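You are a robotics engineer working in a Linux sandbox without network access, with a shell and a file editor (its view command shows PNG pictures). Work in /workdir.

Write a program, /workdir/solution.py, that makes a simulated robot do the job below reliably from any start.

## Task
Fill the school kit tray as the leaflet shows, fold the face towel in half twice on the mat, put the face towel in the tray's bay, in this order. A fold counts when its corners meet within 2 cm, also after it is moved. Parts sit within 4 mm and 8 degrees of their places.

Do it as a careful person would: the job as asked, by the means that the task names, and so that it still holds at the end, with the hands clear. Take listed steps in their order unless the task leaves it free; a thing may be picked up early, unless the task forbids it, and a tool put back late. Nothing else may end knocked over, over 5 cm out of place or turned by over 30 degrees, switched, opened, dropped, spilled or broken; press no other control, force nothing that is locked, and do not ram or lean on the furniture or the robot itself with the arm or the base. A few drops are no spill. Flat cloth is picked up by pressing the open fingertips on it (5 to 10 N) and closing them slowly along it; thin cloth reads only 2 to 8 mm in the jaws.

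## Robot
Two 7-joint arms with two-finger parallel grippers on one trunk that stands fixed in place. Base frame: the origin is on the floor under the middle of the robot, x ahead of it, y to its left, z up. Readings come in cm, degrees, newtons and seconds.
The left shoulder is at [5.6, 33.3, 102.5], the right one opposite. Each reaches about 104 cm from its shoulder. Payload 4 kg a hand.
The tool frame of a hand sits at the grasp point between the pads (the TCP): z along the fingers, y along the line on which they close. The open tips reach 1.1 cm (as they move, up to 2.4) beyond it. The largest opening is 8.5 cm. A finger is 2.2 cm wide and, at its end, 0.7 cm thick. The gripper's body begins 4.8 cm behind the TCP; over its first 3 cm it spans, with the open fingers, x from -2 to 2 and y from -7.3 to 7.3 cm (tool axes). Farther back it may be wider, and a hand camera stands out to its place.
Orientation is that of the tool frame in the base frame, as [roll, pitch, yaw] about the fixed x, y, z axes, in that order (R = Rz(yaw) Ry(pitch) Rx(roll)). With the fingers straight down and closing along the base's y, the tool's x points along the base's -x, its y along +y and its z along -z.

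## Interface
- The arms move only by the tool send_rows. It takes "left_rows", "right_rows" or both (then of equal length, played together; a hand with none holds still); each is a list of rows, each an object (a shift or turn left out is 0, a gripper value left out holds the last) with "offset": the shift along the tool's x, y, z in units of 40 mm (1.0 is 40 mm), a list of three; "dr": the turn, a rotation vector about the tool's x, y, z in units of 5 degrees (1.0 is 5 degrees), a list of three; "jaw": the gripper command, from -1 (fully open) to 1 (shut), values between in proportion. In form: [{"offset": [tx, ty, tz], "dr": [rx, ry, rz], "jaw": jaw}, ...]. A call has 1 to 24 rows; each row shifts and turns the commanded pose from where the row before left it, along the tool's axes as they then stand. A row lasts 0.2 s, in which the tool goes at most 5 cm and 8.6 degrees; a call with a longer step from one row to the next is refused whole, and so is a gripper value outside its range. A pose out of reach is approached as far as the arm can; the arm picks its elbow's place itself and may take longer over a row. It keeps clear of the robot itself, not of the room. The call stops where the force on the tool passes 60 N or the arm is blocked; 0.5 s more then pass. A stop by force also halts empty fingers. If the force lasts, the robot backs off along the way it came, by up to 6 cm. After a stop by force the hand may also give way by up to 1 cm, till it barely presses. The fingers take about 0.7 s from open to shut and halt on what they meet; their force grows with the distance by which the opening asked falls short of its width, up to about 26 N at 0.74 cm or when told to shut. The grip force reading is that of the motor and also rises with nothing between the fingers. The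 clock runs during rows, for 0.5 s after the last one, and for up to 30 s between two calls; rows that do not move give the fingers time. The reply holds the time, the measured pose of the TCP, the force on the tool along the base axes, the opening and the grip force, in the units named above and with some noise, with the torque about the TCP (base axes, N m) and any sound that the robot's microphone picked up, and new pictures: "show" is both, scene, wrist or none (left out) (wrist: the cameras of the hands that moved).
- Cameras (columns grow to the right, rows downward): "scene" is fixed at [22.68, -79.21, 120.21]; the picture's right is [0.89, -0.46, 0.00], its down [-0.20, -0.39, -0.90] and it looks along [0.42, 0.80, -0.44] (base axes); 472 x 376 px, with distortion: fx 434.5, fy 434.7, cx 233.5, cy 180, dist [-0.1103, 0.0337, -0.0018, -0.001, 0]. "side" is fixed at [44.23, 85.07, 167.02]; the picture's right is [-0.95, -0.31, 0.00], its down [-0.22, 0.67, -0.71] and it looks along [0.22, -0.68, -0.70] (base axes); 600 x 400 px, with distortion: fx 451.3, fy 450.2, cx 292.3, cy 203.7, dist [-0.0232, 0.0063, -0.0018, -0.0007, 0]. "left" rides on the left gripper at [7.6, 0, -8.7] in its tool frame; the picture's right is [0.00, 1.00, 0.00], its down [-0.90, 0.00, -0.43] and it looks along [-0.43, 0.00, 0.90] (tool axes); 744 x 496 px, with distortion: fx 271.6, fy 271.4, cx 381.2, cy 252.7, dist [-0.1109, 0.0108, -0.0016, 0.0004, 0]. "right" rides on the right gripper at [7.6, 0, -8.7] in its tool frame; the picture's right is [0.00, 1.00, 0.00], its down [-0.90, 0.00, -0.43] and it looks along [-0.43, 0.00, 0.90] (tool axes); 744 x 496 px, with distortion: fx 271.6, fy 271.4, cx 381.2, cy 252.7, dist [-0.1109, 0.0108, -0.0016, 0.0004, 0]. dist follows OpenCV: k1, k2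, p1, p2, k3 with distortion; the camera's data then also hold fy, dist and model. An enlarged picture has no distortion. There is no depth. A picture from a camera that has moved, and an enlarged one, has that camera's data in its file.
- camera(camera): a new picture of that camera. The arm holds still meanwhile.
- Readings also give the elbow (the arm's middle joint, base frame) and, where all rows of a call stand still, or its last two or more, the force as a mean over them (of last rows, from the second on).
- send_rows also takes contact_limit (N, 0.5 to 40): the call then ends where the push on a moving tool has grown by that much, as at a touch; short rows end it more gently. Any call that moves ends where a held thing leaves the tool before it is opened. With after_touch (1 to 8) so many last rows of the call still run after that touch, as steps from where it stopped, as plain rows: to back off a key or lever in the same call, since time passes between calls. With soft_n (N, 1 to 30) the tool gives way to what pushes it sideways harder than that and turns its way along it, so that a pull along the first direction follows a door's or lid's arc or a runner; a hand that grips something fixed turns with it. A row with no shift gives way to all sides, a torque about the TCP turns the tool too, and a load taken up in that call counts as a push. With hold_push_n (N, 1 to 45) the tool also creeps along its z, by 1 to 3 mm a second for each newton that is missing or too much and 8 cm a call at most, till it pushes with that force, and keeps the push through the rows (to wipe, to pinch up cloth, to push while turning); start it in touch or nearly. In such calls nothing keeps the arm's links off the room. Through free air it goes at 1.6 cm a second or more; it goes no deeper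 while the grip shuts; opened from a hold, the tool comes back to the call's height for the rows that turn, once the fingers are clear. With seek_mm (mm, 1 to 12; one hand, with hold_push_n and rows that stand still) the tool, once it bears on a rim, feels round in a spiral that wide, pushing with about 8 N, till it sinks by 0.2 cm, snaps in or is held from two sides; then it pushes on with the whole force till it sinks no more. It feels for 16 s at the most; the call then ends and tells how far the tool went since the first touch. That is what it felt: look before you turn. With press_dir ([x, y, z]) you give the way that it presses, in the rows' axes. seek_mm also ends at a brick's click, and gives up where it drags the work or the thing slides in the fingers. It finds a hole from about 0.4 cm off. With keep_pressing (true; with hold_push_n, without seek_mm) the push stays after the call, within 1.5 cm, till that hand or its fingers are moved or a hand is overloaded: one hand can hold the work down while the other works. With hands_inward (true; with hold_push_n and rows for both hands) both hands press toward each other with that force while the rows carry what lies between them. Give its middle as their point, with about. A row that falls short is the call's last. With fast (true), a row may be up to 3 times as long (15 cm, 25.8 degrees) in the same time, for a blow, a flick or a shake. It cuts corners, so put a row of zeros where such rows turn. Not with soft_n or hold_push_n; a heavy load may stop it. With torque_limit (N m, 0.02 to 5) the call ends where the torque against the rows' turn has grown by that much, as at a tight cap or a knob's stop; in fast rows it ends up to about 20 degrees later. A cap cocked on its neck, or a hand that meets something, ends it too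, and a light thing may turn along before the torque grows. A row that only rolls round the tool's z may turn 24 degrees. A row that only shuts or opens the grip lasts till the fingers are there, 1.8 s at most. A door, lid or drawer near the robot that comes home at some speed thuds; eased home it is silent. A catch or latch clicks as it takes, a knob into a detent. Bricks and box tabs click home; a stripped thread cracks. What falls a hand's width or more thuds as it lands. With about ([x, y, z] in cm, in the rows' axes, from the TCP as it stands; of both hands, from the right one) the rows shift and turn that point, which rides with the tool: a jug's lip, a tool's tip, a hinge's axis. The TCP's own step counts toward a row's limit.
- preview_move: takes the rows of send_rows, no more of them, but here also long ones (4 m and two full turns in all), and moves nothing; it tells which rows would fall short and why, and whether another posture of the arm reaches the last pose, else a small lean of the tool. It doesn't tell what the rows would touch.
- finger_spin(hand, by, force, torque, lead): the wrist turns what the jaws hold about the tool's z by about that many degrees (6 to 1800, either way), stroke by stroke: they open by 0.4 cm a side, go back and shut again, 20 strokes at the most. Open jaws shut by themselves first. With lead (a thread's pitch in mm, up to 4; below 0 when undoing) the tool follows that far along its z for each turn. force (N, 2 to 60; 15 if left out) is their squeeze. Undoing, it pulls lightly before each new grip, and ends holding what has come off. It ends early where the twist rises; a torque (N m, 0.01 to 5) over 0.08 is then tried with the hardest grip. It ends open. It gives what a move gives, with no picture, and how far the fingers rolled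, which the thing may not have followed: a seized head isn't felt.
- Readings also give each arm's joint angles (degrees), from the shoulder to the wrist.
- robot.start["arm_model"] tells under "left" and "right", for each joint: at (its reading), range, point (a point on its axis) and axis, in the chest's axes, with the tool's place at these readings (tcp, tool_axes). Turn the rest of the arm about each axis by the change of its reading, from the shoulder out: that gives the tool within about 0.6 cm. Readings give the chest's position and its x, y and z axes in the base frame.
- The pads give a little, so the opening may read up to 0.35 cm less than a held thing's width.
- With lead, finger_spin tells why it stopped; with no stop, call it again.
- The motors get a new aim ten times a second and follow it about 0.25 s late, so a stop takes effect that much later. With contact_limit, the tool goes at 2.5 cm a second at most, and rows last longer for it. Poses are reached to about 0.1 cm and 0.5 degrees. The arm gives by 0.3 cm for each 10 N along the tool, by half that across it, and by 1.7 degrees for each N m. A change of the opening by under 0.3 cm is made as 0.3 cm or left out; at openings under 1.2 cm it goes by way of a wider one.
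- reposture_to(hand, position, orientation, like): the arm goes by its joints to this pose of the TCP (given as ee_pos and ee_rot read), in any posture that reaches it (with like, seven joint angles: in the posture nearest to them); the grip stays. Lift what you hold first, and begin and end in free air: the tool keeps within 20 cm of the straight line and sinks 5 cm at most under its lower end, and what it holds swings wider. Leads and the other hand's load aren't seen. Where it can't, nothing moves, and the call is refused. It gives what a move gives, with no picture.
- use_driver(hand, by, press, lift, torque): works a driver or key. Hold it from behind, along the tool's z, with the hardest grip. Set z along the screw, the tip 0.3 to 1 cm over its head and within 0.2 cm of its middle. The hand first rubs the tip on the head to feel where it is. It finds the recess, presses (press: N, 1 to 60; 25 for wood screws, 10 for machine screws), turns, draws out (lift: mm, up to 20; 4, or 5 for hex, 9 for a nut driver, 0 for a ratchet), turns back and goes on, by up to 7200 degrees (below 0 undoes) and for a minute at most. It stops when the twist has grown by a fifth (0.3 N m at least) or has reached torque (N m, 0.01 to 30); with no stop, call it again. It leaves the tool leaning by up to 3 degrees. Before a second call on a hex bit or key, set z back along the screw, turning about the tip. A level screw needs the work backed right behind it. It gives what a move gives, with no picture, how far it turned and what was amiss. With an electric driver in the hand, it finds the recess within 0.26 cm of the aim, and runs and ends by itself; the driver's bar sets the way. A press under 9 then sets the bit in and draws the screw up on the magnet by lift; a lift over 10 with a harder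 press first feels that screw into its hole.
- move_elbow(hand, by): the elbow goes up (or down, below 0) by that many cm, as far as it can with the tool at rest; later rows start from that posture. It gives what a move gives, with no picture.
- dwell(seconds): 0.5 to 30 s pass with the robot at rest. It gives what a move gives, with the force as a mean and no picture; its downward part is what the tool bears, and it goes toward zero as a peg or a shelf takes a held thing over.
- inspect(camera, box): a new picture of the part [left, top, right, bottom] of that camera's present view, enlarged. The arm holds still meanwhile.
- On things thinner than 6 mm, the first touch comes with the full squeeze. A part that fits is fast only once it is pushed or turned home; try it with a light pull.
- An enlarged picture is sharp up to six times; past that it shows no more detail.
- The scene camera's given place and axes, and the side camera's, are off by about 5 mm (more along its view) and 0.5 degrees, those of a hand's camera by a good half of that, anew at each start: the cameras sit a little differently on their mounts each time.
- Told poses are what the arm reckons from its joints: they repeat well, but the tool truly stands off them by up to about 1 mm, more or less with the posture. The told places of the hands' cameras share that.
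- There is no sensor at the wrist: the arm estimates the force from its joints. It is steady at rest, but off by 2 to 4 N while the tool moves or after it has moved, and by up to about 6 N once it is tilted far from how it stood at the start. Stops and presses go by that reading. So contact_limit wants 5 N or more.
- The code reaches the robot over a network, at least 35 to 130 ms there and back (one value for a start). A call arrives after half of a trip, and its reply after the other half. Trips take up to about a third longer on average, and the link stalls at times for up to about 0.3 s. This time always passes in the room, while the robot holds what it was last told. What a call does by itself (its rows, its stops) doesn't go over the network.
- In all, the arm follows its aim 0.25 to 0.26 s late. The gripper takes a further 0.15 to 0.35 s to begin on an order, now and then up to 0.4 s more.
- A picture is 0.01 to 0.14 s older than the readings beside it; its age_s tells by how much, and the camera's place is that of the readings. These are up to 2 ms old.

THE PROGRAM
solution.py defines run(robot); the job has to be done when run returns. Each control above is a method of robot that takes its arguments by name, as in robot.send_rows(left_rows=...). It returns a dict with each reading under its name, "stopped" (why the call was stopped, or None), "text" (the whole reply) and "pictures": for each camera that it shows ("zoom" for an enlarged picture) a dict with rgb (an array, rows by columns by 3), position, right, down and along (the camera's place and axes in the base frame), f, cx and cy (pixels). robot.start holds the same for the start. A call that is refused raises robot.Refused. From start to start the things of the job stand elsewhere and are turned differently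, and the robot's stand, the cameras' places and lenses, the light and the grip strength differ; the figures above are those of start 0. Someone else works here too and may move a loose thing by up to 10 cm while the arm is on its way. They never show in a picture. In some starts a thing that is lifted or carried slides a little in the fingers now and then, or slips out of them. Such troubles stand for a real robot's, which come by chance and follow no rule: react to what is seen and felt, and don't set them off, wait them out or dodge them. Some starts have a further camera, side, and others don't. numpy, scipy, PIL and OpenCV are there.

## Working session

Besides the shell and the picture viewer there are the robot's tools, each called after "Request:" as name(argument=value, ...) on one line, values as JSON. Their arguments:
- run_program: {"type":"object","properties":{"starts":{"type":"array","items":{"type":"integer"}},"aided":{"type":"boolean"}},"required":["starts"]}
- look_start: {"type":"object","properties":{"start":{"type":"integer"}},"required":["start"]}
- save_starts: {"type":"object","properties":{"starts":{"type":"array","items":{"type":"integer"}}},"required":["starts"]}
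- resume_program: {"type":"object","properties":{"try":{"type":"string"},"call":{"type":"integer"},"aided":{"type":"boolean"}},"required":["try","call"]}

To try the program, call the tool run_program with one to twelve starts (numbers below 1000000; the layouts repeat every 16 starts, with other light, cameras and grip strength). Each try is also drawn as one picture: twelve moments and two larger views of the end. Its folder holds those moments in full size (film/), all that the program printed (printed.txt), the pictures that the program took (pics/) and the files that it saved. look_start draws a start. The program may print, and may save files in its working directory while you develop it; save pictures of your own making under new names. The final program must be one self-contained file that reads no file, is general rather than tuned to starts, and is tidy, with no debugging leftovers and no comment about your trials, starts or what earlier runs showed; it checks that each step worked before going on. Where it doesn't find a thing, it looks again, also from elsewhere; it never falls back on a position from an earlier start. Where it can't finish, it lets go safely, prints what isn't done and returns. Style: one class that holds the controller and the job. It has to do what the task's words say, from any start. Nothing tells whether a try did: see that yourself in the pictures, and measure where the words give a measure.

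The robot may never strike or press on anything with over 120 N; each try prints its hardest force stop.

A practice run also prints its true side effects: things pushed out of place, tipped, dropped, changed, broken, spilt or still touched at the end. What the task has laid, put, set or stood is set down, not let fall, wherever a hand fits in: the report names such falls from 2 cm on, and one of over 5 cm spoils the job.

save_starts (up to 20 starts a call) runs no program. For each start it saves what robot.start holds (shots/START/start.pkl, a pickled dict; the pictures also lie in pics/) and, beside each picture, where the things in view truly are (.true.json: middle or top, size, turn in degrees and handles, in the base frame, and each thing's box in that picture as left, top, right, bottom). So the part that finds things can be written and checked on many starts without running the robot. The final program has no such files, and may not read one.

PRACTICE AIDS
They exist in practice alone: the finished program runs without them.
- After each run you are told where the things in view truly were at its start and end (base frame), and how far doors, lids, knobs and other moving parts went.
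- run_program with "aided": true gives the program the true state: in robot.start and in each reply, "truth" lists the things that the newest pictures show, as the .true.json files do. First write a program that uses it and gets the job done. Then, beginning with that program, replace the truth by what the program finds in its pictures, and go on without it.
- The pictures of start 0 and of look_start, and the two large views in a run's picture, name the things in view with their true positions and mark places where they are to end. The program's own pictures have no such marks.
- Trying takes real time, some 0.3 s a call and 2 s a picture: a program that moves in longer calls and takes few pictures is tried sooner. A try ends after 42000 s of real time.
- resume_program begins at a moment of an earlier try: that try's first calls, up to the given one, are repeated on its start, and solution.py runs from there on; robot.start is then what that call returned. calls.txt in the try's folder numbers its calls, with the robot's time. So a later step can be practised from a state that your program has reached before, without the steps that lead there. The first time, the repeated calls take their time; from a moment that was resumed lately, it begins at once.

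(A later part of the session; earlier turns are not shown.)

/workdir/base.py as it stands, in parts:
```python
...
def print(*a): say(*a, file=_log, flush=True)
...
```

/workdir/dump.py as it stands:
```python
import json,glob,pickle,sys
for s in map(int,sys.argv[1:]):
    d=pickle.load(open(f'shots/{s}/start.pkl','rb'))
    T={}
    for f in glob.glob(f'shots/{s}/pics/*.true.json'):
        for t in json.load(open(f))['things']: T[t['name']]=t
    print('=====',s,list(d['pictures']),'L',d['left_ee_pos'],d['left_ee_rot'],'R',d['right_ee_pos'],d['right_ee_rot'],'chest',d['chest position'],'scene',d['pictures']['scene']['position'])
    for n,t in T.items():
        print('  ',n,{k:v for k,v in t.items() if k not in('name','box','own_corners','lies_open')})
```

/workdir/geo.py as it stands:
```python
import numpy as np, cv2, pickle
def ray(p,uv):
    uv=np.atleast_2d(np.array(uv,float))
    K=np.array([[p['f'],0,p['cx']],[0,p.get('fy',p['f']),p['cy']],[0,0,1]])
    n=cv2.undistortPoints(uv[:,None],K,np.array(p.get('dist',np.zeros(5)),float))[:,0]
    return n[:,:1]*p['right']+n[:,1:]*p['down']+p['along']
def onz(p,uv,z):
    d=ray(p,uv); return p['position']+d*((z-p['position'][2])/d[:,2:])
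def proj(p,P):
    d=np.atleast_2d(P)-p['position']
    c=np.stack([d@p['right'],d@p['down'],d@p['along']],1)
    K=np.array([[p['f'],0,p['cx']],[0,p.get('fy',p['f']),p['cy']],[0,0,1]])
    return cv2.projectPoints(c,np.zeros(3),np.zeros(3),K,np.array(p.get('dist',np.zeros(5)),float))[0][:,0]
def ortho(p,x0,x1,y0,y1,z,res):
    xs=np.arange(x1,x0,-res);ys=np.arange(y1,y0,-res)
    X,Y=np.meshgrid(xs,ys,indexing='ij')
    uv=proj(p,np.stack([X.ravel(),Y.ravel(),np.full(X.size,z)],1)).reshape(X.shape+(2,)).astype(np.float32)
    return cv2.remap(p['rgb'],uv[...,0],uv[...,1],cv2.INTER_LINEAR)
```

```bash
cd /workdir; ls runs; python3 - <<'E'
s=open('solution.py').read(); b=open('base.py').read()
print(s[len(b):])
E
cat runs/010_start5/log.txt | tail -20; ls runs/010_start21 runs/010_start21/pics
```

```text
002_start0
003_start0
004_start0
005_start0
006_start5
007_start1
007_start13
007_start14
007_start5
009_start101
009_start117
009_start21
009_start37
009_start5
009_start53
009_start69
009_start85
010_start101
010_start117
010_start21
010_start37
010_start5
010_start53
010_start69
010_start85

def run(robot):
    b = B(robot); t0 = time.time()
    var = variant(robot)
    mat = fold1(b)
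    two, w, frac, under, T = [(0, 4.5, .5, 0, 0), (0, 6, .5, 0, 1), (0, 5, .35, 0, 2), (1, 4.5, 0, 0, 0), (1, 6, 0, 0, 1), (0, 5, .5, 1, 3), (1, 5, 0, 1, 2), (1, 5, 0, 0, 3)][var]
    C = corners(b); A = (C[0] + C[3]) / 2; Z = (C[1] + C[2]) / 2
    ev = unit(A - Z); eu = np.array([ev[1], -ev[0], 0]); az = np.degrees(np.arctan2(eu[1], eu[0]))
    ins = w / 2 - .65
    A = A - ev * min(0, 0) ; A[2] = 0
    if two:
        offs = {'left': -1.3 * eu, 'right': -13.0 * eu}; Rs = {'left': tool(az, 0), 'right': tool(az, 35)}
        b.move('left', A + [0, 0, 86] + offs['left'], Rs['left'])
    else:
        offs = {'left': -14.5 * frac * eu}; Rs = {'left': tool(az, 15)}
        b.move('right', [55, -30, 92], tool(0, 20))
    c = A - ins * ev
    pinch2(b, {h: (c + offs[h], Rs[h]) for h in offs}, w, top=74.1)
    z = lambda k: np.array([0, 0, 73. + k])
    if not under:
        carry(b, [c + z(.5), c - .5 * ev + z(5), c - 6 * ev + z(10.5), c - 12 * ev + z(12.5)], offs, Rs)
        look(b, [mat[0] - 7, mat[1], 78], 'scene', 80)
        C = corners(b); e = (C[1] + C[2]) / 2 + (2 * ins) * ev; e[2] = 0
        carry(b, [c - 12 * ev + z(12.5), e + 6 * ev + z(9), e + 1.5 * ev + z(5), e + z(2.5)], offs, Rs)
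    else:
        carry(b, [c + z(.5), c - 2 * ev + z(8), c - 4 * ev + z(24), c + 2 * ev + z(32), c + 0 * ev + z(29.5), c - 15 * ev + z(13)], offs, Rs, 2.2)
        look(b, [mat[0] - 7, mat[1], 78], 'scene', 80)
        C = corners(b); e = (C[1] + C[2]) / 2 - (ins + 1) * ev; e[2] = 0
        carry(b, [c - 15 * ev + z(13), e - 6 * ev + z(9), e - 1.5 * ev + z(5), e + z(2.5)], offs, Rs)
    look(b, [mat[0] - 7, mat[1], 76], 'scene', 80)
    release(b, offs)
    b.move('right', [56, -14, 92], tool(0, 20))
    b.move('left', [58, 30, 95], tool(0, 20))
    t = look(b, [mat[0] - 7, mat[1], 75], 'scene', 80)
    C = corners(b); say(var, 'f2', (C - C.mean(0)).round(1).tolist(), t['lies_open'], t['top_z'])
    K = C.mean(0); K[2] = 0; s = -1 if under else 1
    mid = K - 7.3 * eu + s * 7.0 * ev
    out = [-s * ev, s * ev, eu, ev][T]; w = 8 if T == 3 else 6.5
    g = mid + out * (0 if T == 3 else 7.2 - (w / 2 - .8))
    R = tool(az + 90, 20) if T == 2 else tool(az, 15)
    b.move('right', g + z(15), R)
    pinch2(b, {'right': (g, R)}, w, top=75.2, F=9, n=6)
    look(b, g + z(3), 'scene', 60)
    bay = np.array(b.truth("tray's bay")['top']); bay[2] = 0
    d = np.linalg.norm(g - mid); o = {'right': np.zeros(3)}; Rs = {'right': R}
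    if T == 3:
        carry(b, [g + z(1), g + z(14)], o, Rs); look(b, g + z(6), 'scene', 60)
        carry(b, [g + z(14), bay + z(14), bay + z(1.5)], o, Rs)
    else:
        carry(b, [g + z(1), g - 2 * out + z(8), g - 7 * out + z(19)], o, Rs); look(b, g + z(8), 'scene', 60)
        carry(b, [g - 7 * out + z(19), bay - 7 * out + z(19), bay - 6.5 * out + z(14), bay + (d - 1) * out + z(4), bay + d * out + z(2)], o, Rs)
    release(b, o, 5, 6)
    b.move('right', [60, bay[1], 92], tool(0, 20))
    t = look(b, bay + z(2), 'scene', 60); b.pic('right')
    C = corners(b); say('T', T, (C - C.mean(0)).round(1).tolist(), t['lies_open'], t['top_z'], round(time.time() - t0))

repost left at [ 55.03  35.47 100.  ] err [ 0.03 -0.03  0.  ] [ 0.3  0.2 -0.1] F [0.2, 0.9, -0.3] w 8.5 0.0 q [3, 27, 10, 80, -4, 74, -83] t 3.8 
repost right at [57.97 -4.45 95.02] err [-0.03  0.05  0.02] [ 0.  -0.1  0.2] F [1.4, -2.0, -1.9] w 8.5 0.1 q [29, 43, 0, 61, 0, 76, -118] t 17.7 
!! left at [56.78 25.77 84.15] err [-0.52  3.13  5.32] [ -0.08  -5.92 -44.65] F [0.8, 0.5, -1.0] w 4.51 0.1 q [38, 78, 96, 86, -82, 110, -176] t 22.3  left hand out of reach, approached as far as the arm can: row 18 (row 18: joint 7 at its end (1 is at the shoulder); short by 0.8 cm and 6.0 degrees)
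!! right at [57.47 -4.9  82.3 ] err [0.27 0.05 3.47] [  0.28   5.16 -39.05] F [0.7, -1.6, -0.4] w 4.51 0.1 q [1, 51, -40, 86, 30, 43, 4] t 22.3  left hand out of reach, approached as far as the arm can: row 18 (row 18: joint 7 at its end (1 is at the shoulder); short by 0.8 cm and 6.0 degrees)
!! left at [56.74 25.7  84.05] err [-0.56  3.06  8.22] [ -0.15  -5.88 -44.15] F [0.7, -0.1, 0.1] w 4.51 0.1 q [37, 82, 103, 86, -88, 117, -176] t 23.1  left hand out of reach, approached as far as the arm can: row 1 (row 1: joint 6, 7 at its end (1 is at the shoulder); short by 1.4 cm and 7.0 degrees)
!! right at [57.32 -4.88 81.27] err [0.12 0.07 5.44] [ -0.13   4.14 -32.21] F [0.9, -1.5, -0.3] w 4.51 0.1 q [0, 53, -41, 85, 32, 44, 10] t 23.1  left hand out of reach, approached as far as the arm can: row 1 (row 1: joint 6, 7 at its end (1 is at the shoulder); short by 1.4 cm and 7.0 degrees)
pinch left at [56.91 25.63 82.3 ]  F [0.1, -0.6, -0.4] w 0.0 19.8 q [37, 84, 101, 87, -89, 115, -176] t 26.1 
pinch right at [57.24 -4.84 79.31]  F [-0.6, -2.4, -1.3] w 0.0 20.0 q [1, 54, -40, 86, 32, 41, 9] t 26.1 
runs/010_start21:
calls.txt
film
film.png
log.txt
pics
printed.txt
solution.py

runs/010_start21/pics:
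000_left.json
000_left.png
000_right.json
000_right.png
000_scene.json
000_scene.png
000_side.json
000_side.png
011_zoom.json
011_zoom.png
017_zoom.json
017_zoom.png
025_zoom.json
025_zoom.png
027_zoom.json
027_zoom.png
033_zoom.json
033_zoom.png
040_zoom.json
040_zoom.png
042_zoom.json
042_zoom.png
050_zoom.json
050_zoom.png
051_right.json
051_right.png
```

View /workdir/runs/010_start21/film.png

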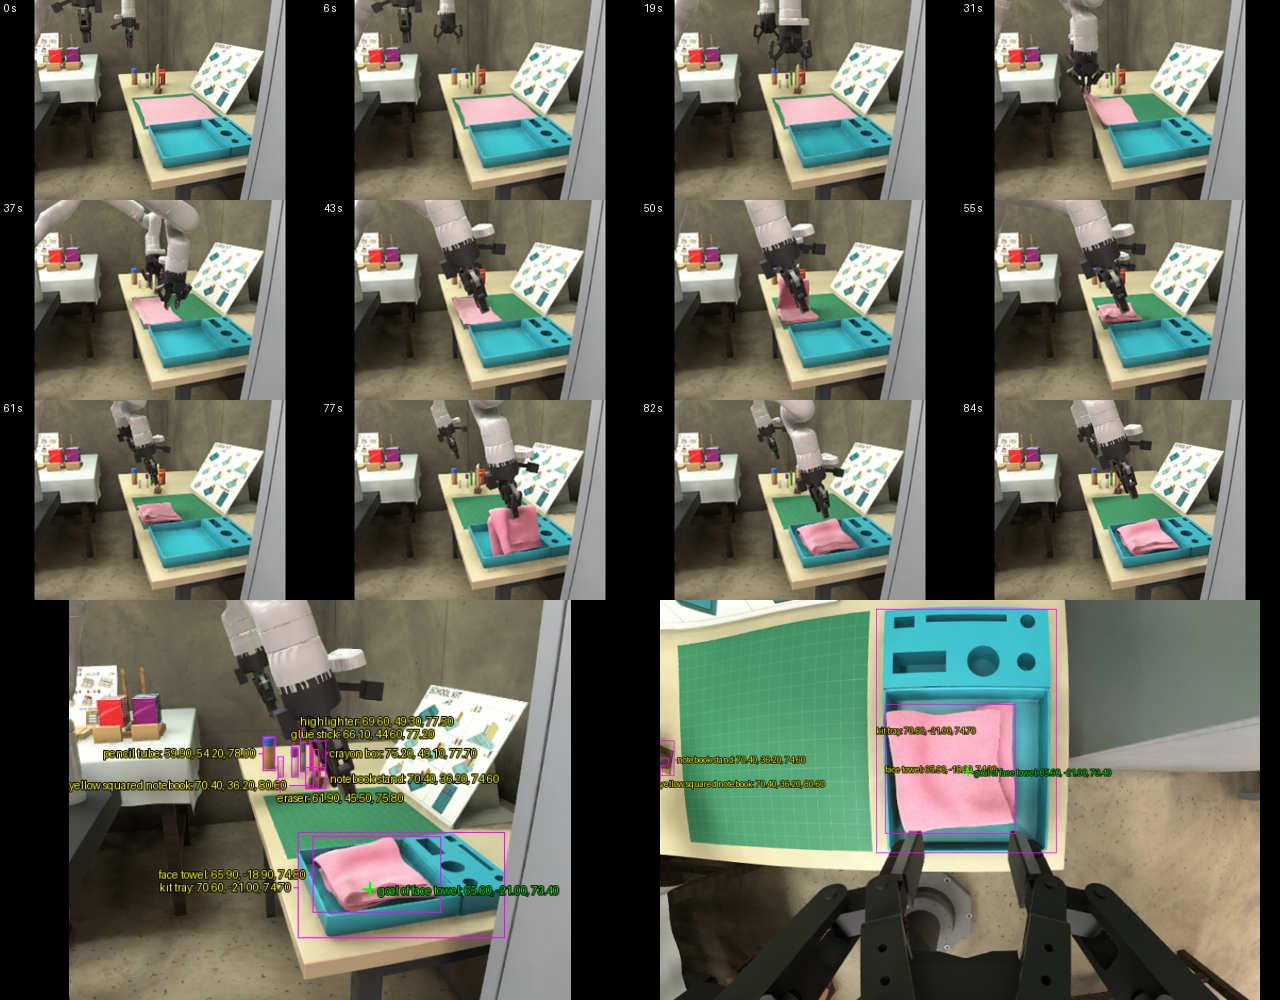

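```bash
cd /workdir; cat runs/010_start21/log.txt | cut -c1-260; for s in 37 53 69; do head -4 runs/010_start$s/log.txt | cut -c1-260; done; cat hand.py | head -30; python3 dump.py 0 2 | cut -c1-400
```

```text
repost left at [ 54.99  35.49 100.  ] err [-0.01 -0.01  0.  ] [ 0.   0.1 -0.2] F [1.7, 1.0, 0.0] w 8.53 0.1 q [38, 48, 85, 82, -47, 92, -47] t 5.9 
repost right at [57.96 -4.54 95.  ] err [-0.04 -0.04  0.  ] [ 0.   0.2 -0.1] F [-1.4, 2.0, 0.4] w 8.53 0.0 q [40, 44, 26, 61, -18, 79, -107] t 18.9 
pinch left at [57.46 22.7  75.78]  F [0.8, 1.1, 5.9] w 0.47 36.7 q [19, 51, 27, 93, -50, 50, 126] t 28.3 
pinch right at [57.29 -4.84 75.83]  F [1.5, 0.6, 6.9] w 0.39 36.5 q [6, 56, -28, 83, 16, 39, 56] t 28.3 
 left at [49.33 24.33 88.09] err [-0.17 -0.08 -0.38] [ 0.    0.39 -0.2 ] F [1.4, -2.2, -1.4] w 0.39 36.8 q [24, 32, 34, 104, -39, 57, 120] t 30.9 
 right at [49.36 -3.51 87.99] err [-0.14 -0.1  -0.48] [0.2  0.48 0.13] F [0.0, 3.0, -0.4] w 0.39 36.7 q [5, 39, -34, 93, 10, 46, 52] t 30.9 
   towel [[49.2, 25.6, 85.7], [49.3, -4.6, 86.1], [68.6, -5.9, 73.3], [69.5, 24.3, 73.6]] 87.4 0.72 {}
 left at [65.87 23.2  76.97] err [0.02 0.09 0.  ] [ 0.4   0.1  -0.13] F [-1.2, -1.6, -1.1] w 0.39 36.5 q [16, 58, 30, 72, -46, 63, 116] t 34.3 
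 right at [65.87 -4.71 76.97] err [ 0.02 -0.    0.  ] [0.1 0.  0.1] F [-0.6, 2.0, 1.5] w 0.39 37.0 q [6, 64, -30, 61, 15, 54, 63] t 34.3 
   towel [[69.8, 24.1, 74.2], [69.8, -5.8, 74.1], [69.0, -6.0, 73.3], [68.3, 24.2, 73.3]] 75.1 0.52 {}
 right at [ 54.93 -30.    92.02] err [-0.07  0.    0.02] [-0.09 -0.2   0.07] F [-1.1, 1.4, 0.8] w 2.99 0.2 q [7, 20, 4, 111, 0, 28, -4] t 41.7 
pinch left at [62.24 21.75 76.04]  F [-1.5, -1.4, 7.1] w 0.83 34.8 q [42, 56, 48, 98, -64, 39, 38] t 46.9 
 left at [61.86  9.7  87.37] err [-0.2  -0.02 -0.6 ] [ 0.38  0.5  -0.37] F [1.4, -0.2, -1.3] w 0.75 33.0 q [58, 52, 61, 84, -49, 57, 10] t 49.9 
   towel [[68.5, 13.3, 85.7], [69.7, -3.1, 74.1], [69.0, -3.3, 73.3], [66.4, 13.4, 83.6]] 88.3 0.28 {}
 left at [62.18  1.38 78.02] err [ 0.04 -0.04  0.05] [-0.19 -0.3   0.08] F [0.0, -0.6, -0.1] w 0.75 33.1 q [60, 63, 56, 79, -55, 51, 2] t 52.3 
   towel [[69.2, 4.4, 76.6], [69.7, -3.1, 74.1], [68.9, -3.3, 73.3], [66.9, 5.2, 75.7]] 80.0 0.26 {}
 right at [ 56.06 -14.14  92.15] err [ 0.06 -0.14  0.15] [0.09 0.4  0.03] F [-1.1, 1.3, 1.4] w 2.99 0.2 q [32, 26, 9, 101, 6, 35, -29] t 57.1 
 left at [58.01 30.06 95.05] err [0.01 0.06 0.05] [-0.28 -0.1  -0.1 ] F [0.1, 0.5, -0.4] w 2.96 0.1 q [47, 33, 66, 104, -46, 48, 37] t 59.3 
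   towel [[70.2, -5.4, 74.2], [69.7, -3.1, 73.8], [69.0, -3.3, 73.3], [68.8, -3.5, 75.0]] 76.9 0.28 {}
 right at [62.07  7.96 87.92] err [ 0.08  0.12 -0.08] [-0.19 -0.   -0.12] F [-0.2, 1.1, -0.3] w 2.99 0.0 q [44, 52, 8, 57, 3, 60, -40] t 61.1 
pinch right at [62.48  7.93 76.63]  F [-2.1, 1.7, 10.1] w 1.4 36.3 q [44, 60, 8, 62, 3, 46, -41] t 67.8 
   towel [[70.6, -3.0, 74.1], [70.1, -0.7, 73.8], [69.3, -0.9, 73.3], [68.8, -1.1, 75.0]] 77.4 0.23 {}
 right at [62.01  0.76 93.6 ] err [-0.15 -0.08 -0.87] [-0.2   0.4   0.08] F [-0.5, 1.2, -0.5] w 1.35 36.2 q [38, 43, 7, 64, 4, 60, -34] t 71.7 
   towel [[71.1, -2.0, 81.8], [70.2, -0.6, 83.0], [69.7, 1.2, 81.8], [69.5, -2.7, 84.4]] 94.2 0.13 {}
 right at [ 65.66 -16.03  77.44] err [ 0.02  0.22 -0.03] [ 0.1  -0.3   0.06] F [-1.5, 1.3, 1.4] w 1.35 35.8 q [22, 50, 6, 86, -1, 30, -17] t 79.3 
 right at [ 60.   -21.    91.95] err [ 0.    0.   -0.05] [ 0.28  0.1  -0.2 ] F [0.0, 0.4, 0.3] w 5.07 0.0 q [21, 28, 8, 99, 2, 34, -16] t 83.8 
   towel [[74.3, -26.8, 74.0], [73.9, -23.5, 74.2], [73.5, -23.6, 73.7], [73.1, -25.0, 75.2]] 77.4 0.26 {}
repost left at [54.98 35.5  99.97] err [-0.02  0.   -0.03] [0.1 0.  0.1] F [0.7, -1.7, 0.7] w 8.53 0.0 q [35, 40, 71, 82, -38, 84, -55] t 6.2 
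repost right at [58.02 -4.54 94.97] err [ 0.02 -0.04 -0.03] [-0.   0.2  0.2] F [-0.1, 1.4, -0.3] w 8.53 0.0 q [30, 43, 2, 60, -2, 77, -117] t 20.0 
!! left at [56.68 25.8  84.1 ] err [-0.62  3.16  5.27] [ -0.22  -5.75 -44.47] F [-0.1, -2.1, 0.9] w 4.52 0.1 q [37, 81, 102, 86, -86, 116, -175] t 24.6  left hand out of reach, approached as far as the arm can: row 18 (row 18: joint 6, 7 at its end (1 is at th
!! right at [57.35 -4.8  82.3 ] err [0.15 0.15 3.47] [ -0.06   4.87 -38.86] F [0.1, 0.5, -0.5] w 4.52 0.0 q [3, 50, -37, 86, 27, 43, 5] t 24.6  left hand out of reach, approached as far as the arm can: row 18 (row 18: joint 6, 7 at its end (1 is at the shoulde
repost left at [55.01 35.46 99.94] err [ 0.01 -0.04 -0.06] [ 0.   0.2 -0.2] F [1.1, 0.9, 2.6] w 8.53 0.1 q [-6, 27, -4, 80, 2, 73, -89] t 3.3 
repost right at [58.06 -4.51 94.98] err [ 0.06 -0.01 -0.02] [ 0.  -0.   0.1] F [-1.5, 0.4, 1.1] w 8.53 0.1 q [39, 44, 23, 61, -16, 78, -109] t 16.4 
!! left at [56.72 25.82 84.09] err [-0.58  3.18  5.26] [  0.22  -6.04 -44.16] F [-1.4, 1.5, 1.0] w 4.52 0.2 q [37, 82, 103, 87, -87, 116, -175] t 21.1  left hand out of reach, approached as far as the arm can: row 18 (row 18: joint 6, 7 at its end (1 is at the
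!! right at [57.34 -4.84 82.31] err [0.14 0.11 3.48] [  0.25   5.39 -38.81] F [-0.4, 0.0, 0.4] w 4.52 0.0 q [11, 46, -21, 86, 7, 40, 21] t 21.1  left hand out of reach, approached as far as the arm can: row 18 (row 18: joint 6, 7 at its end (1 is at the should
repost left at [54.97 35.48 99.96] err [-0.03 -0.02 -0.04] [0.2 0.2 0.2] F [-0.4, 0.5, 1.3] w 8.51 0.0 q [4, 27, 11, 80, -5, 74, -83] t 3.8 
repost right at [57.99 -4.52 95.01] err [-0.01 -0.02  0.01] [-0.   0.2  0.2] F [-0.9, 0.1, -0.2] w 8.51 0.1 q [29, 43, 0, 60, 0, 77, -118] t 17.5 
!! left at [56.78 25.78 84.04] err [-0.52  3.14  5.21] [ -0.26  -5.84 -44.34] F [0.9, -0.8, 1.0] w 4.51 0.0 q [37, 81, 100, 86, -86, 114, -175] t 22.2  left hand out of reach, approached as far as the arm can: row 18 (row 18: joint 7 at its end (1 is at the sh
!! right at [57.42 -4.83 82.34] err [0.22 0.12 3.51] [ -0.05   4.87 -39.06] F [-0.5, 0.2, -0.1] w 4.51 0.1 q [2, 50, -38, 86, 28, 43, 5] t 22.2  left hand out of reach, approached as far as the arm can: row 18 (row 18: joint 7 at its end (1 is at the shoulder)
from geo import *
def plane(p,o,a,b,ra,rb,res):
    A,Bq=np.meshgrid(np.arange(*ra,res),np.arange(rb[1],rb[0],-res))
    P=o+A.reshape(-1,1)*a+Bq.reshape(-1,1)*b
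    uv=proj(p,P).reshape(A.shape+(2,)).astype(np.float32)
    im=cv2.remap(p['rgb'],uv[...,0],uv[...,1],cv2.INTER_LINEAR)
    im=(255*(im/255.)**0.55).astype(np.uint8)[:,:,::-1].copy()
    for k in range(int(ra[0]),int(ra[1])+1):
        x=int((k-ra[0])/res); 
        for m in range(int(rb[0]),int(rb[1])+1):
            y=int((rb[1]-m)/res); cv2.circle(im,(x,y),1,(0,0,255) if k and m else (0,255,0),-1)
        if k%2==0: cv2.putText(im,str(k),(x-5,im.shape[0]-4),0,0.4,(0,255,255))
    for m in range(int(rb[0]),int(rb[1])+1,2): cv2.putText(im,str(m),(2,int((rb[1]-m)/res)+4),0,0.4,(0,255,255))
    return im
L=lambda n:pickle.load(open(f'runs/005_start0/{n}.pkl','rb'))['pictures']['zoom']
o=np.array([60,-15,100.]);ex=np.array([1.,0,0]);ez=np.array([0,0,1.])
cv2.imwrite('v/m.png',np.hstack([plane(L(n),o,ex,ez,(-12,14),(-4,26),0.03) for n in('side_open','front_open')]))
o[2]=99.85
ims=[plane(L(n),o,ex,ez,(-8,8),(-4,10),0.033) for n in['front_%s'%j for j in (-1,-0.5,0,0.25,0.5,0.75,1)]+['side_closed']]
cv2.imwrite('v/m2.png',np.vstack([np.hstack(ims[:4]),np.hstack(ims[4:])]))
===== 0 ['scene', 'right', 'left', 'side'] L [37.81, 68.07, 100.9] [-180.0, -0.1, -179.9] R [42.01, -18.69, 107.58] [179.8, 0.1, 180.0] chest [-0.01, -0.0, 102.47] scene [ 22.68 -79.21 120.21]
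   crayon box {'centre': [63.2, 43.5, 77.7], 'size': [6.1, 2.3, 9.5], 'yaw': 84.0, 'tilt': 0, 'foot_top_z': [73.0, 82.5]}
   yellow squared notebook {'centre': [75.3, 21.7, 80.6], 'size': [9.4, 14.6, 0.7], 'yaw': -58.0, 'tilt': 90, 'foot_top_z': [73.3, 87.9]}
   eraser {'centre': [67.9, 23.2, 75.8], 'size': [2.2, 1.3, 5.6], 'yaw': -79.0, 'tilt': 0, 'foot_top_z': [73.0, 78.6]}
   pencil tube {'centre': [59.0, 19.3, 78.0], 'size': [3.6, 3.6, 10.0], 'yaw': -161.0, 'tilt': 0, 'foot_top_z': [73.0, 83.0]}
   glue stick {'centre': [66.3, 35.3, 77.2], 'size': [2.0, 2.0, 8.5], 'yaw': -83.0, 'tilt': 0, 'foot_top_z': [73.0, 81.5]}
   highlighter {'centre': [61.1, 25.2, 77.5], 'size': [1.6, 1.6, 9.0], 'yaw': -78.0, 'tilt': 0, 'foot_top_z': [73.0, 82.0]}
   face towel {'centre': [72.7, -2.7, 73.3], 'corners': [[85.9, 13.8, 73.6], [55.6, 11.4, 73.3], [58.6, -18.7, 73.4], [88.8, -16.3, 73.3]], 'top_z': 73.6}
   mat {'top': [71.6, 0.5, 73.0], 'size': [36.0, 34.0], 'yaw': -90.0}
   tray's bay {'top': [65.6, -31.0, 73.4], 'size': [19.2, 19.2], 'yaw': -90.0}
   tall riser {'centre': [18.0, 85.5, 79.0], 'size': [10.1, 3.0, 6.0], 'yaw': 0.0, 'tilt': 0, 'foot_top_z': [76.0, 82.0]}
   purple notebook pack {'centre': [17.5, 93.5, 83.9], 'size': [10.0, 3.0, 14.7], 'yaw': 0.0, 'tilt': 0, 'foot_top_z': [76.6, 91.3]}
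   blue notebook pack {'centre': [17.5, 99.5, 83.9], 'size': [10.0, 3.0, 14.7], 'yaw': 0.0, 'tilt': 0, 'foot_top_z': [76.6, 91.3]}
===== 2 ['scene', 'right', 'left', 'side'] L [16.81, 66.24, 105.57] [-180.0, 0.0, 179.9] R [37.64, 0.17, 107.64] [180.0, 0.0, -180.0] chest [0.01, -0.01, 102.47] scene [ 98.03 -32.76 122.16]
   crayon box {'centre': [32.7, 72.0, 77.7], 'size': [6.1, 2.3, 9.5], 'yaw': 179.0, 'tilt': 0, 'foot_top_z': [73.0, 82.5]}
   yellow squared notebook {'centre': [51.5, 68.9, 80.6], 'size': [9.4, 14.6, 0.7], 'yaw': -42.0, 'tilt': 90, 'foot_top_z': [73.3, 87.9]}
   eraser {'centre': [28.1, 68.3, 75.8], 'size': [2.2, 1.3, 5.6], 'yaw': -66.0, 'tilt': 0, 'foot_top_z': [73.0, 78.6]}
   pencil tube {'centre': [36.0, 51.7, 78.0], 'size': [3.6, 3.6, 10.0], 'yaw': -53.0, 'tilt': 0, 'foot_top_z': [73.0, 83.0]}
   glue stick {'centre': [25.9, 58.4, 77.2], 'size': [2.0, 2.0, 8.5], 'yaw': -82.0, 'tilt': 0, 'foot_top_z': [73.0, 81.5]}
   highlighter {'centre': [30.2, 62.4, 77.5], 'size': [1.6, 1.6, 9.0], 'yaw': -19.0, 'tilt': 0, 'foot_top_z': [73.0, 82.0]}
   face towel {'centre': [55.1, 44.1, 73.3], 'corners': [[53.8, 64.8, 74.0], [32.9, 43.3, 73.3], [55.1, 22.8, 73.4], [76.1, 44.7, 73.3]], 'top_z': 74.0}
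   mat {'top': [57.4, 43.9, 73.0], 'size': [36.0, 34.0], 'yaw': -45.0}
   tray's bay {'top': [75.4, 17.4, 73.4], 'size': [19.2, 19.2], 'yaw': -45.0}
```

```bash
cd /workdir; sed -n '/^def run/,$p' runs/009_start5/solution.py; for s in 5 21 37 53 69 85 101 117; do echo == $s; grep -h "towel" runs/009_start$s/printed.txt runs/009_start$s/log.txt 2>/dev/null | cut -c1-150 | tail -3; done
```

```text
def run(robot):
    b = B(robot); t0 = time.time()
    var = variant(robot); under = var >= 4
    w, iv, iu, lean, spin = [(4.5, 2.6, 1.0, 35, 0), (4.5, 1.6, 1.0, 35, 0), (4.5, 1.2, 1.6, 0, -90), (4.5, 1.6, 1.6, 0, -45)][var % 4]
    if under and lean: lean = 25
    C = corners(b); mat = np.array(b.truth('mat')['top'])
    ev = C[0] - C[1]; ev[2] = 0; L = np.linalg.norm(ev); ev /= L; eu = np.array([ev[1], -ev[0], 0]); az = np.degrees(np.arctan2(eu[1], eu[0]))
    b.repost('left', [55, mat[1] + 25, 100], tool(0, 0, 0))
    b.repost('right', [58, mat[1] - 15, 95], tool(0, 0, 0))
    sg = {'left': 1, 'right': -1}
    c0 = {'left': C[0] + iu * eu - iv * ev, 'right': C[1] + iu * eu + iv * ev}
    pinch2(b, {h: (c0[h], tool(az, lean, spin * sg[h])) for h in sg}, w)
    look(b, C[1] + [0, 0, 2], 'scene', 45)
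    half = L / 2 - iv - .2
    def P(h, x, y, z, lean):
        R = tool(0, lean, spin * sg[h]); return tcp_for([x, y + sg[h] * half, z], R, 0), R
    def run_path(pts, step=1.6):
        pts = np.array(pts, float); d = np.r_[0, np.cumsum(np.linalg.norm(np.diff(pts[:, :3], axis=0), axis=1))]
        ss = np.linspace(0, d[-1], int(d[-1] / step) + 2)[1:]
        b.path({h: [P(h, *[np.interp(s, d, pts[:, k]) for k in range(4)]) for s in ss] for h in sg})
    x0 = (c0['left'][0] + c0['right'][0]) / 2; y0 = (c0['left'][1] + c0['right'][1]) / 2; y = mat[1]
    if not under:
        run_path([[x0, y0, 73.2, lean], [x0 - 1, y0, 78, lean], [49, y, 86, lean * .7]])
        look(b, [mat[0] - 15, mat[1], 78], 'scene', 80)
        C = corners(b); x1 = (C[2, 0] + C[3, 0]) / 2 - iu; y1 = (C[2, 1] + C[3, 1]) / 2
        run_path([[49, y, 86, lean * .7], [x1 - 14, y1, 86, lean * .4], [x1 - 6, y1, 81.5, lean * .1], [x1 - 1.5, y1, 77, 0], [x1, y1, 74.5, 0]])
    else:
        run_path([[x0, y0, 73.2, lean], [x0 + 2, y0, 80, lean], [58, y, 97, lean], [54, y, 105, lean]], 2.5)
        run_path([[54, y, 105, lean], [57, y, 102.5, lean], [72, y, 86, lean]], 2)
        look(b, [mat[0] - 10, mat[1], 80], 'scene', 80)
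        b.pic('left'); b.pic('right')
        C = corners(b); x1 = (C[2, 0] + C[3, 0]) / 2 + iu; y1 = (C[2, 1] + C[3, 1]) / 2
        run_path([[72, y, 86, lean], [x1 + 6, y1, 81.5, lean], [x1 + 1.5, y1, 77, lean], [x1, y1, 74.5, lean]])
    look(b, [mat[0] - 7, mat[1], 76], 'scene', 80)
    b.last = robot.send_rows(left_rows=[{'jaw': jv(3)}], right_rows=[{'jaw': jv(3)}])
    both(b, {h: (b.pose(h)[0] + [0, 0, 4], b.pose(h)[1]) for h in sg}, step=1)
    both(b, {h: ([58, y + sg[h] * 17, 95], tool(0, 20)) for h in sg})
    t = look(b, [mat[0] - 7, mat[1], 75], 'scene', 80)
    b.pic('left'); b.pic('right')
    C = corners(b); say(var, C[0] - C[3], C[1] - C[2], t['lies_open'], t['top_z'], round(time.time() - t0))
== 5
   towel [[48.0, 22.8, 85.5], [47.8, -1.9, 84.9], [70.9, -4.3, 73.3], [71.1, 25.9, 73.6]] 86.7 0.77 {}
   towel [[68.2, 23.0, 74.9], [67.9, -1.8, 74.4], [71.3, -4.1, 73.3], [72.4, 25.6, 73.4]] 75.9 0.46 {}
   towel [[68.3, 25.8, 75.5], [67.2, -2.2, 75.8], [71.2, -4.2, 73.3], [72.6, 25.3, 73.4]] 76.4 0.46 {}
== 21
   towel [[47.8, 23.7, 85.8], [47.8, -2.4, 85.8], [70.7, -5.0, 73.3], [71.3, 25.3, 73.6]] 86.9 0.77 {}
   towel [[68.3, 23.4, 75.4], [68.1, -3.1, 75.3], [71.1, -4.9, 73.3], [72.1, 25.0, 73.3]] 76.3 0.47 {}
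   towel [[68.4, 25.1, 76.2], [67.4, -4.1, 75.8], [70.9, -4.9, 73.3], [72.3, 24.7, 73.5]] 76.5 0.47 {}
== 37
   towel [[48.8, 25.5, 85.6], [48.8, -4.4, 85.8], [69.1, -4.9, 73.3], [69.0, 25.3, 73.6]] 86.9 0.73 {}
   towel [[67.3, 25.3, 74.4], [67.4, -4.7, 74.7], [69.3, -4.9, 73.3], [68.7, 25.3, 73.4]] 75.8 0.5 {}
   towel [[71.2, 25.0, 74.1], [70.5, -4.8, 74.3], [69.3, -4.9, 73.3], [68.9, 25.3, 73.3]] 75.0 0.52 {}
== 53
   towel [[49.1, 24.3, 85.5], [49.0, -3.5, 85.3], [70.2, -7.6, 73.3], [70.0, 22.6, 73.6]] 87.2 0.78 {}
   towel [[68.6, 20.9, 74.2], [68.5, -6.0, 74.4], [74.1, -7.6, 73.3], [66.9, 21.8, 73.4]] 76.2 0.51 {}
   towel [[68.4, 21.0, 73.6], [74.8, -6.9, 74.5], [74.3, -7.5, 73.3], [66.9, 21.8, 73.5]] 75.2 0.52 {}
== 69
   towel [[71.3, 22.9, 85.8], [70.1, -2.4, 84.9], [58.9, -3.2, 73.3], [61.0, 26.8, 73.3]] 87.1 0.55 {}
   towel [[60.4, 24.4, 74.3], [59.6, -1.3, 73.8], [59.0, -3.3, 73.3], [61.0, 26.8, 73.3]] 75.8 0.52 {}
   towel [[59.7, 26.2, 73.6], [58.9, -1.9, 73.9], [59.0, -3.3, 73.3], [61.0, 26.9, 73.3]] 75.0 0.53 {}
== 85
   towel [[71.0, 23.9, 86.0], [70.8, -2.7, 86.3], [60.9, -4.0, 73.3], [62.6, 26.0, 73.3]] 87.4 0.53 {}
   towel [[61.8, 24.6, 74.4], [61.8, -2.4, 74.7], [60.9, -4.0, 73.3], [62.6, 26.1, 73.3]] 75.9 0.52 {}
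   towel [[61.6, 25.6, 73.6], [61.0, -3.1, 74.1], [60.9, -4.0, 73.3], [62.6, 26.1, 73.3]] 75.0 0.53 {}
== 101
   towel [[71.8, 25.5, 85.9], [71.2, -4.2, 86.7], [58.0, -4.9, 73.3], [58.2, 25.3, 73.3]] 87.9 0.55 {}
   towel [[59.6, 25.1, 74.6], [59.6, -4.4, 74.6], [57.8, -4.9, 73.3], [58.2, 25.3, 73.3]] 75.9 0.51 {}
   towel [[56.7, 24.8, 73.3], [56.9, -4.4, 73.6], [57.8, -5.0, 73.3], [58.1, 25.3, 73.3]] 75.1 0.52 {}
== 117
   towel [[72.1, 23.8, 86.0], [70.5, -2.8, 87.3], [63.6, -6.6, 73.3], [62.1, 23.6, 73.3]] 88.9 0.47 {}
   towel [[64.6, 22.0, 74.4], [64.2, -4.8, 74.5], [63.3, -6.6, 73.3], [62.2, 23.6, 73.3]] 76.1 0.5 {}
   towel [[62.8, 23.9, 74.0], [61.8, -5.4, 73.3], [63.2, -6.5, 73.3], [62.3, 23.7, 73.3]] 75.3 0.51 {}
```

```bash
cd /workdir; python3 - <<'E'
import json,glob,pickle,numpy as np
L={}
for s in range(16):
    d=pickle.load(open(f'shots/{s}/start.pkl','rb'))
    T={}
    for f in glob.glob(f'shots/{s}/pics/*.true.json'):
        for t in json.load(open(f))['things']: T[t['name']]=t
    g=lambda n:(*T[n].get('centre',T[n].get('top'))[:2],T[n].get('yaw')) if n in T else None
    print(s,'nb',g('yellow squared notebook'),'er',g('eraser'),'hl',g('highlighter'),'cr',g('crayon box'),'tu',g('pencil tube'),'gl',g('glue stick'),'bay',g("tray's bay"))
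E
```

```text
0 nb (75.3, 21.7, -58.0) er (67.9, 23.2, -79.0) hl (61.1, 25.2, -78.0) cr (63.2, 43.5, 84.0) tu (59.0, 19.3, -161.0) gl (66.3, 35.3, -83.0) bay (65.6, -31.0, -90.0)
1 nb (75.5, 17.6, -102.0) er (65.7, 31.4, -125.0) hl (66.8, 36.1, -115.0) cr (75.8, 33.5, -37.0) tu (63.0, 19.2, -68.0) gl (69.6, 28.6, -91.0) bay (65.6, -36.0, -90.0)
2 nb (51.5, 68.9, -42.0) er (28.1, 68.3, -66.0) hl (30.2, 62.4, -19.0) cr (32.7, 72.0, 179.0) tu (36.0, 51.7, -53.0) gl (25.9, 58.4, -82.0) bay (75.4, 17.4, -45.0)
3 nb (84.7, 19.8, -121.0) er (76.1, 23.3, -97.0) hl (55.4, 26.0, -110.0) cr (65.9, 22.9, -142.0) tu (64.7, 15.3, -20.0) gl (67.1, 31.4, -101.0) bay (65.6, -36.0, -90.0)
4 nb (73.8, 36.3, -117.0) er (61.7, 43.8, -84.0) hl (67.6, 47.4, -79.0) cr (75.8, 25.6, 145.0) tu (64.0, 33.7, -138.0) gl (65.6, 40.4, -79.0) bay (65.6, -26.0, -90.0)
5 nb (70.4, 36.2, -109.0) er (61.9, 45.5, -98.0) hl (69.6, 49.3, -86.0) cr (75.2, 49.1, -162.0) tu (59.9, 54.2, 66.0) gl (66.1, 44.6, -92.0) bay (65.6, -21.0, -90.0)
6 nb (40.1, 57.7, -25.0) er (37.1, 71.1, -19.0) hl (26.6, 66.8, -57.0) cr (53.0, 69.4, 141.0) tu (18.7, 75.2, 155.0) gl (27.8, 58.9, -82.0) bay (75.4, 17.4, -45.0)
7 nb (45.6, 67.7, -8.0) er (30.1, 75.1, -47.0) hl (25.8, 71.3, -47.0) cr (37.3, 51.1, 96.0) tu (32.7, 61.6, -121.0) gl (24.0, 54.2, -35.0) bay (75.4, 17.4, -45.0)
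8 nb (71.6, 23.4, -82.0) er (77.5, 32.2, -125.0) hl (61.2, 32.6, -94.0) cr (63.8, 20.7, 142.0) tu (57.6, 45.5, 17.0) gl (64.4, 26.9, -89.0) bay (65.6, -31.0, -90.0)
9 nb (47.2, 74.9, -84.0) er (25.5, 65.9, -77.0) hl (22.2, 62.5, -50.0) cr (29.1, 71.6, -64.0) tu (42.6, 63.5, 87.0) gl (34.9, 58.6, -74.0) bay (75.4, 17.4, -45.0)
10 nb (77.4, 20.4, -113.0) er (71.9, 36.0, -119.0) hl (67.0, 36.2, -79.0) cr (61.7, 32.2, -85.0) tu (66.2, 23.7, -22.0) gl (55.7, 17.4, -90.0) bay (65.6, -36.0, -90.0)
11 nb (70.9, 23.9, -81.0) er (71.4, 41.3, -68.0) hl (59.7, 38.6, -55.0) cr (64.8, 43.5, -84.0) tu (74.0, 34.9, -160.0) gl (58.8, 29.3, -101.0) bay (65.6, -31.0, -90.0)
12 nb (75.9, 25.9, -115.0) er (63.4, 36.8, -85.0) hl (62.0, 30.0, -89.0) cr (66.8, 23.2, 68.0) tu (58.8, 42.2, -66.0) gl (56.4, 29.7, -64.0) bay (65.6, -31.0, -90.0)
13 nb (75.4, 35.7, -59.0) er (64.2, 35.3, -108.0) hl (70.8, 48.4, -125.0) cr (59.8, 51.5, 126.0) tu (76.8, 47.1, -54.0) gl (61.4, 27.9, -107.0) bay (65.6, -26.0, -90.0)
14 nb (79.3, 32.8, -64.0) er (73.0, 45.2, -72.0) hl (66.7, 40.0, -84.0) cr (57.0, 25.9, -162.0) tu (63.9, 51.0, -29.0) gl (66.5, 29.3, -67.0) bay (65.6, -26.0, -90.0)
15 nb (72.1, 29.7, -86.0) er (56.1, 22.9, -94.0) hl (67.0, 26.9, -105.0) cr (63.8, 20.9, -89.0) tu (72.7, 39.7, -176.0) gl (62.4, 30.4, -57.0) bay (65.6, -31.0, -90.0)
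```

```bash
cd /workdir; python3 - <<'E'
import pickle,numpy as np,json
np.set_printoptions(suppress=True,precision=2,linewidth=160)
d=pickle.load(open('shots/0/start.pkl','rb'))
print([k for k in d])
for h in ('left','right'):
    m=d['arm_model'][h]
    for k in m: print(h,k,np.array(m[k]).tolist())
print(d['text'])
print({k:(v if k!='rgb' else v.shape) for k,v in d['pictures']['left'].items()})
E
cat runs/010_start21/printed.txt | cut -c1-600; head -20 runs/010_start21/calls.txt | cut -c1-200
```

```text
['stopped', 'text', 'time', 'left_ee_pos', 'left_ee_rot', 'left_contact_force', 'left_torque', 'left_grip_width', 'left_grip_force', 'left_joint angles', 'left_elbow', 'right_ee_pos', 'right_ee_rot', 'right_contact_force', 'right_torque', 'right_grip_width', 'right_grip_force', 'right_joint angles', 'right_elbow', 'chest position', 'chest axes', 'pictures', 'arm_model']
left at [-49.36, 24.26, -2.22, 82.4, 1.01, 73.39, -133.02]
left range [[-175.0, 175.0], [-126.0, 126.0], [-175.0, 175.0], [2.0, 145.0], [-175.0, 175.0], [-117.0, 117.0], [-175.0, 175.0]]
left point [[6.0, 33.0, -12.84], [5.59, 33.35, 0.0], [10.74, 40.32, 19.18], [16.84, 46.45, 38.37], [30.91, 60.64, 32.41], [37.83, 68.06, 29.38], [37.83, 68.05, 12.63]]
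left axis [[0.0, 0.0, -1.0], [-0.7589, 0.6512, 0.0], [0.2676, 0.3118, 0.9117], [-0.7353, 0.6776, -0.0159], [0.6526, 0.7015, -0.2864], [-0.732, 0.6813, 0.0009], [-0.001, 0.0002, -1.0]]
left slides [False, False, False, False, False, False, False]
left tcp [37.82, 68.06, -1.57]
left tool_axes [[-1.0, -0.0013, 0.001], [-0.0013, 1.0, 0.0002], [-0.001, 0.0002, -1.0]]
right at [-16.1, 16.17, -49.71, 88.06, 12.35, 81.31, 145.72]
right range [[-175.0, 175.0], [-126.0, 126.0], [-175.0, 175.0], [2.0, 145.0], [-175.0, 175.0], [-117.0, 117.0], [-175.0, 175.0]]
right point [[6.0, -33.0, -12.84], [5.85, -33.52, 0.0], [11.3, -35.75, 20.21], [16.6, -36.85, 40.55], [33.29, -24.7, 37.61], [41.93, -18.78, 36.05], [41.96, -18.72, 19.3]]
right axis [[0.0, 0.0, 1.0], [0.2773, 0.9608, 0.0], [-0.2675, 0.0772, -0.9605], [-0.5246, 0.8244, 0.2124], [-0.8168, -0.5578, 0.1474], [-0.5638, 0.8259, 0.0009], [-0.0025, -0.0028, 1.0]]
right slides [False, False, False, False, False, False, False]
right tcp [42.0, -18.68, 5.1]
right tool_axes [[-1.0, -0.0007, -0.0025], [-0.0007, 1.0, 0.0028], [0.0025, 0.0028, -1.0]]
time: 0.0
left_ee_pos: [37.81, 68.07, 100.9]
left_ee_rot: [-180.0, -0.1, -179.9]
left_contact_force: [0.0, 0.0, 0.0]
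left_torque: [0.0, 0.0, 0.0]
left_grip_width: 8.52
left_grip_force: 0.1
left_joint angles: [-49.4, 24.3, -2.2, 82.4, 1.0, 73.4, -133.0]
left_elbow: [16.81, 46.51, 140.9]
right_ee_pos: [42.01, -18.69, 107.58]
right_ee_rot: [179.8, 0.1, 180.0]
right_contact_force: [0.0, 0.0, 0.0]
right_torque: [0.0, 0.0, 0.0]
right_grip_width: 8.52
right_grip_force: 0.0
right_joint angles: [-16.1, 16.2, -49.7, 88.1, 12.4, 81.3, 145.7]
right_elbow: [16.6, -36.9, 143.01]
chest position: [-0.01, -0.0, 102.47]
chest axes: [[1.0, 0.0, 0.0], [0.0, 1.0, 0.0], [0.0, 0.0, 1.0]]
{'position': array([ 30.18,  68.07, 109.54]), 'right': array([ 0.,  1., -0.]), 'down': array([ 0.9 , -0.  ,  0.43]), 'along': array([ 0.43, -0.  , -0.9 ]), 'f': 271.6, 'cx': 381.2, 'cy': 252.7, 'fy': 271.4, 'dist': array([-0.11,  0.01, -0.  ,  0.  ,  0.  ]), 'model': 'radial', 'age_s': 0.116, 'rgb': (496, 744, 3)}
f1 [ 1.5 -0.1  0.9] [0.8 0.2 0.8] 0.52 75.1
1 f2 [[0.8, -1.6, 0.1], [0.3, 0.7, -0.3], [-0.4, 0.5, -0.8], [-0.6, 0.3, 0.9]] 0.28 76.9
T 1 [[0.6, -2.1, -0.3], [0.2, 1.2, -0.1], [-0.2, 1.1, -0.6], [-0.6, -0.3, 0.9]] 0.26 77.4 557
1 5.9 s reposture_to
2 18.9 s reposture_to
3 24.0 s send_rows
4 24.9 s send_rows
5 28.3 s send_rows
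6 30.9 s send_rows
7 30.9 s inspect
8 34.3 s send_rows
9 35.5 s send_rows
10 36.8 s send_rows
11 39.9 s send_rows
12 40.0 s inspect
13 41.7 s send_rows
14 43.2 s send_rows
15 44.0 s send_rows
16 46.9 s send_rows
17 49.9 s send_rows
18 49.9 s inspect
19 52.3 s send_rows
20 52.3 s inspect
```

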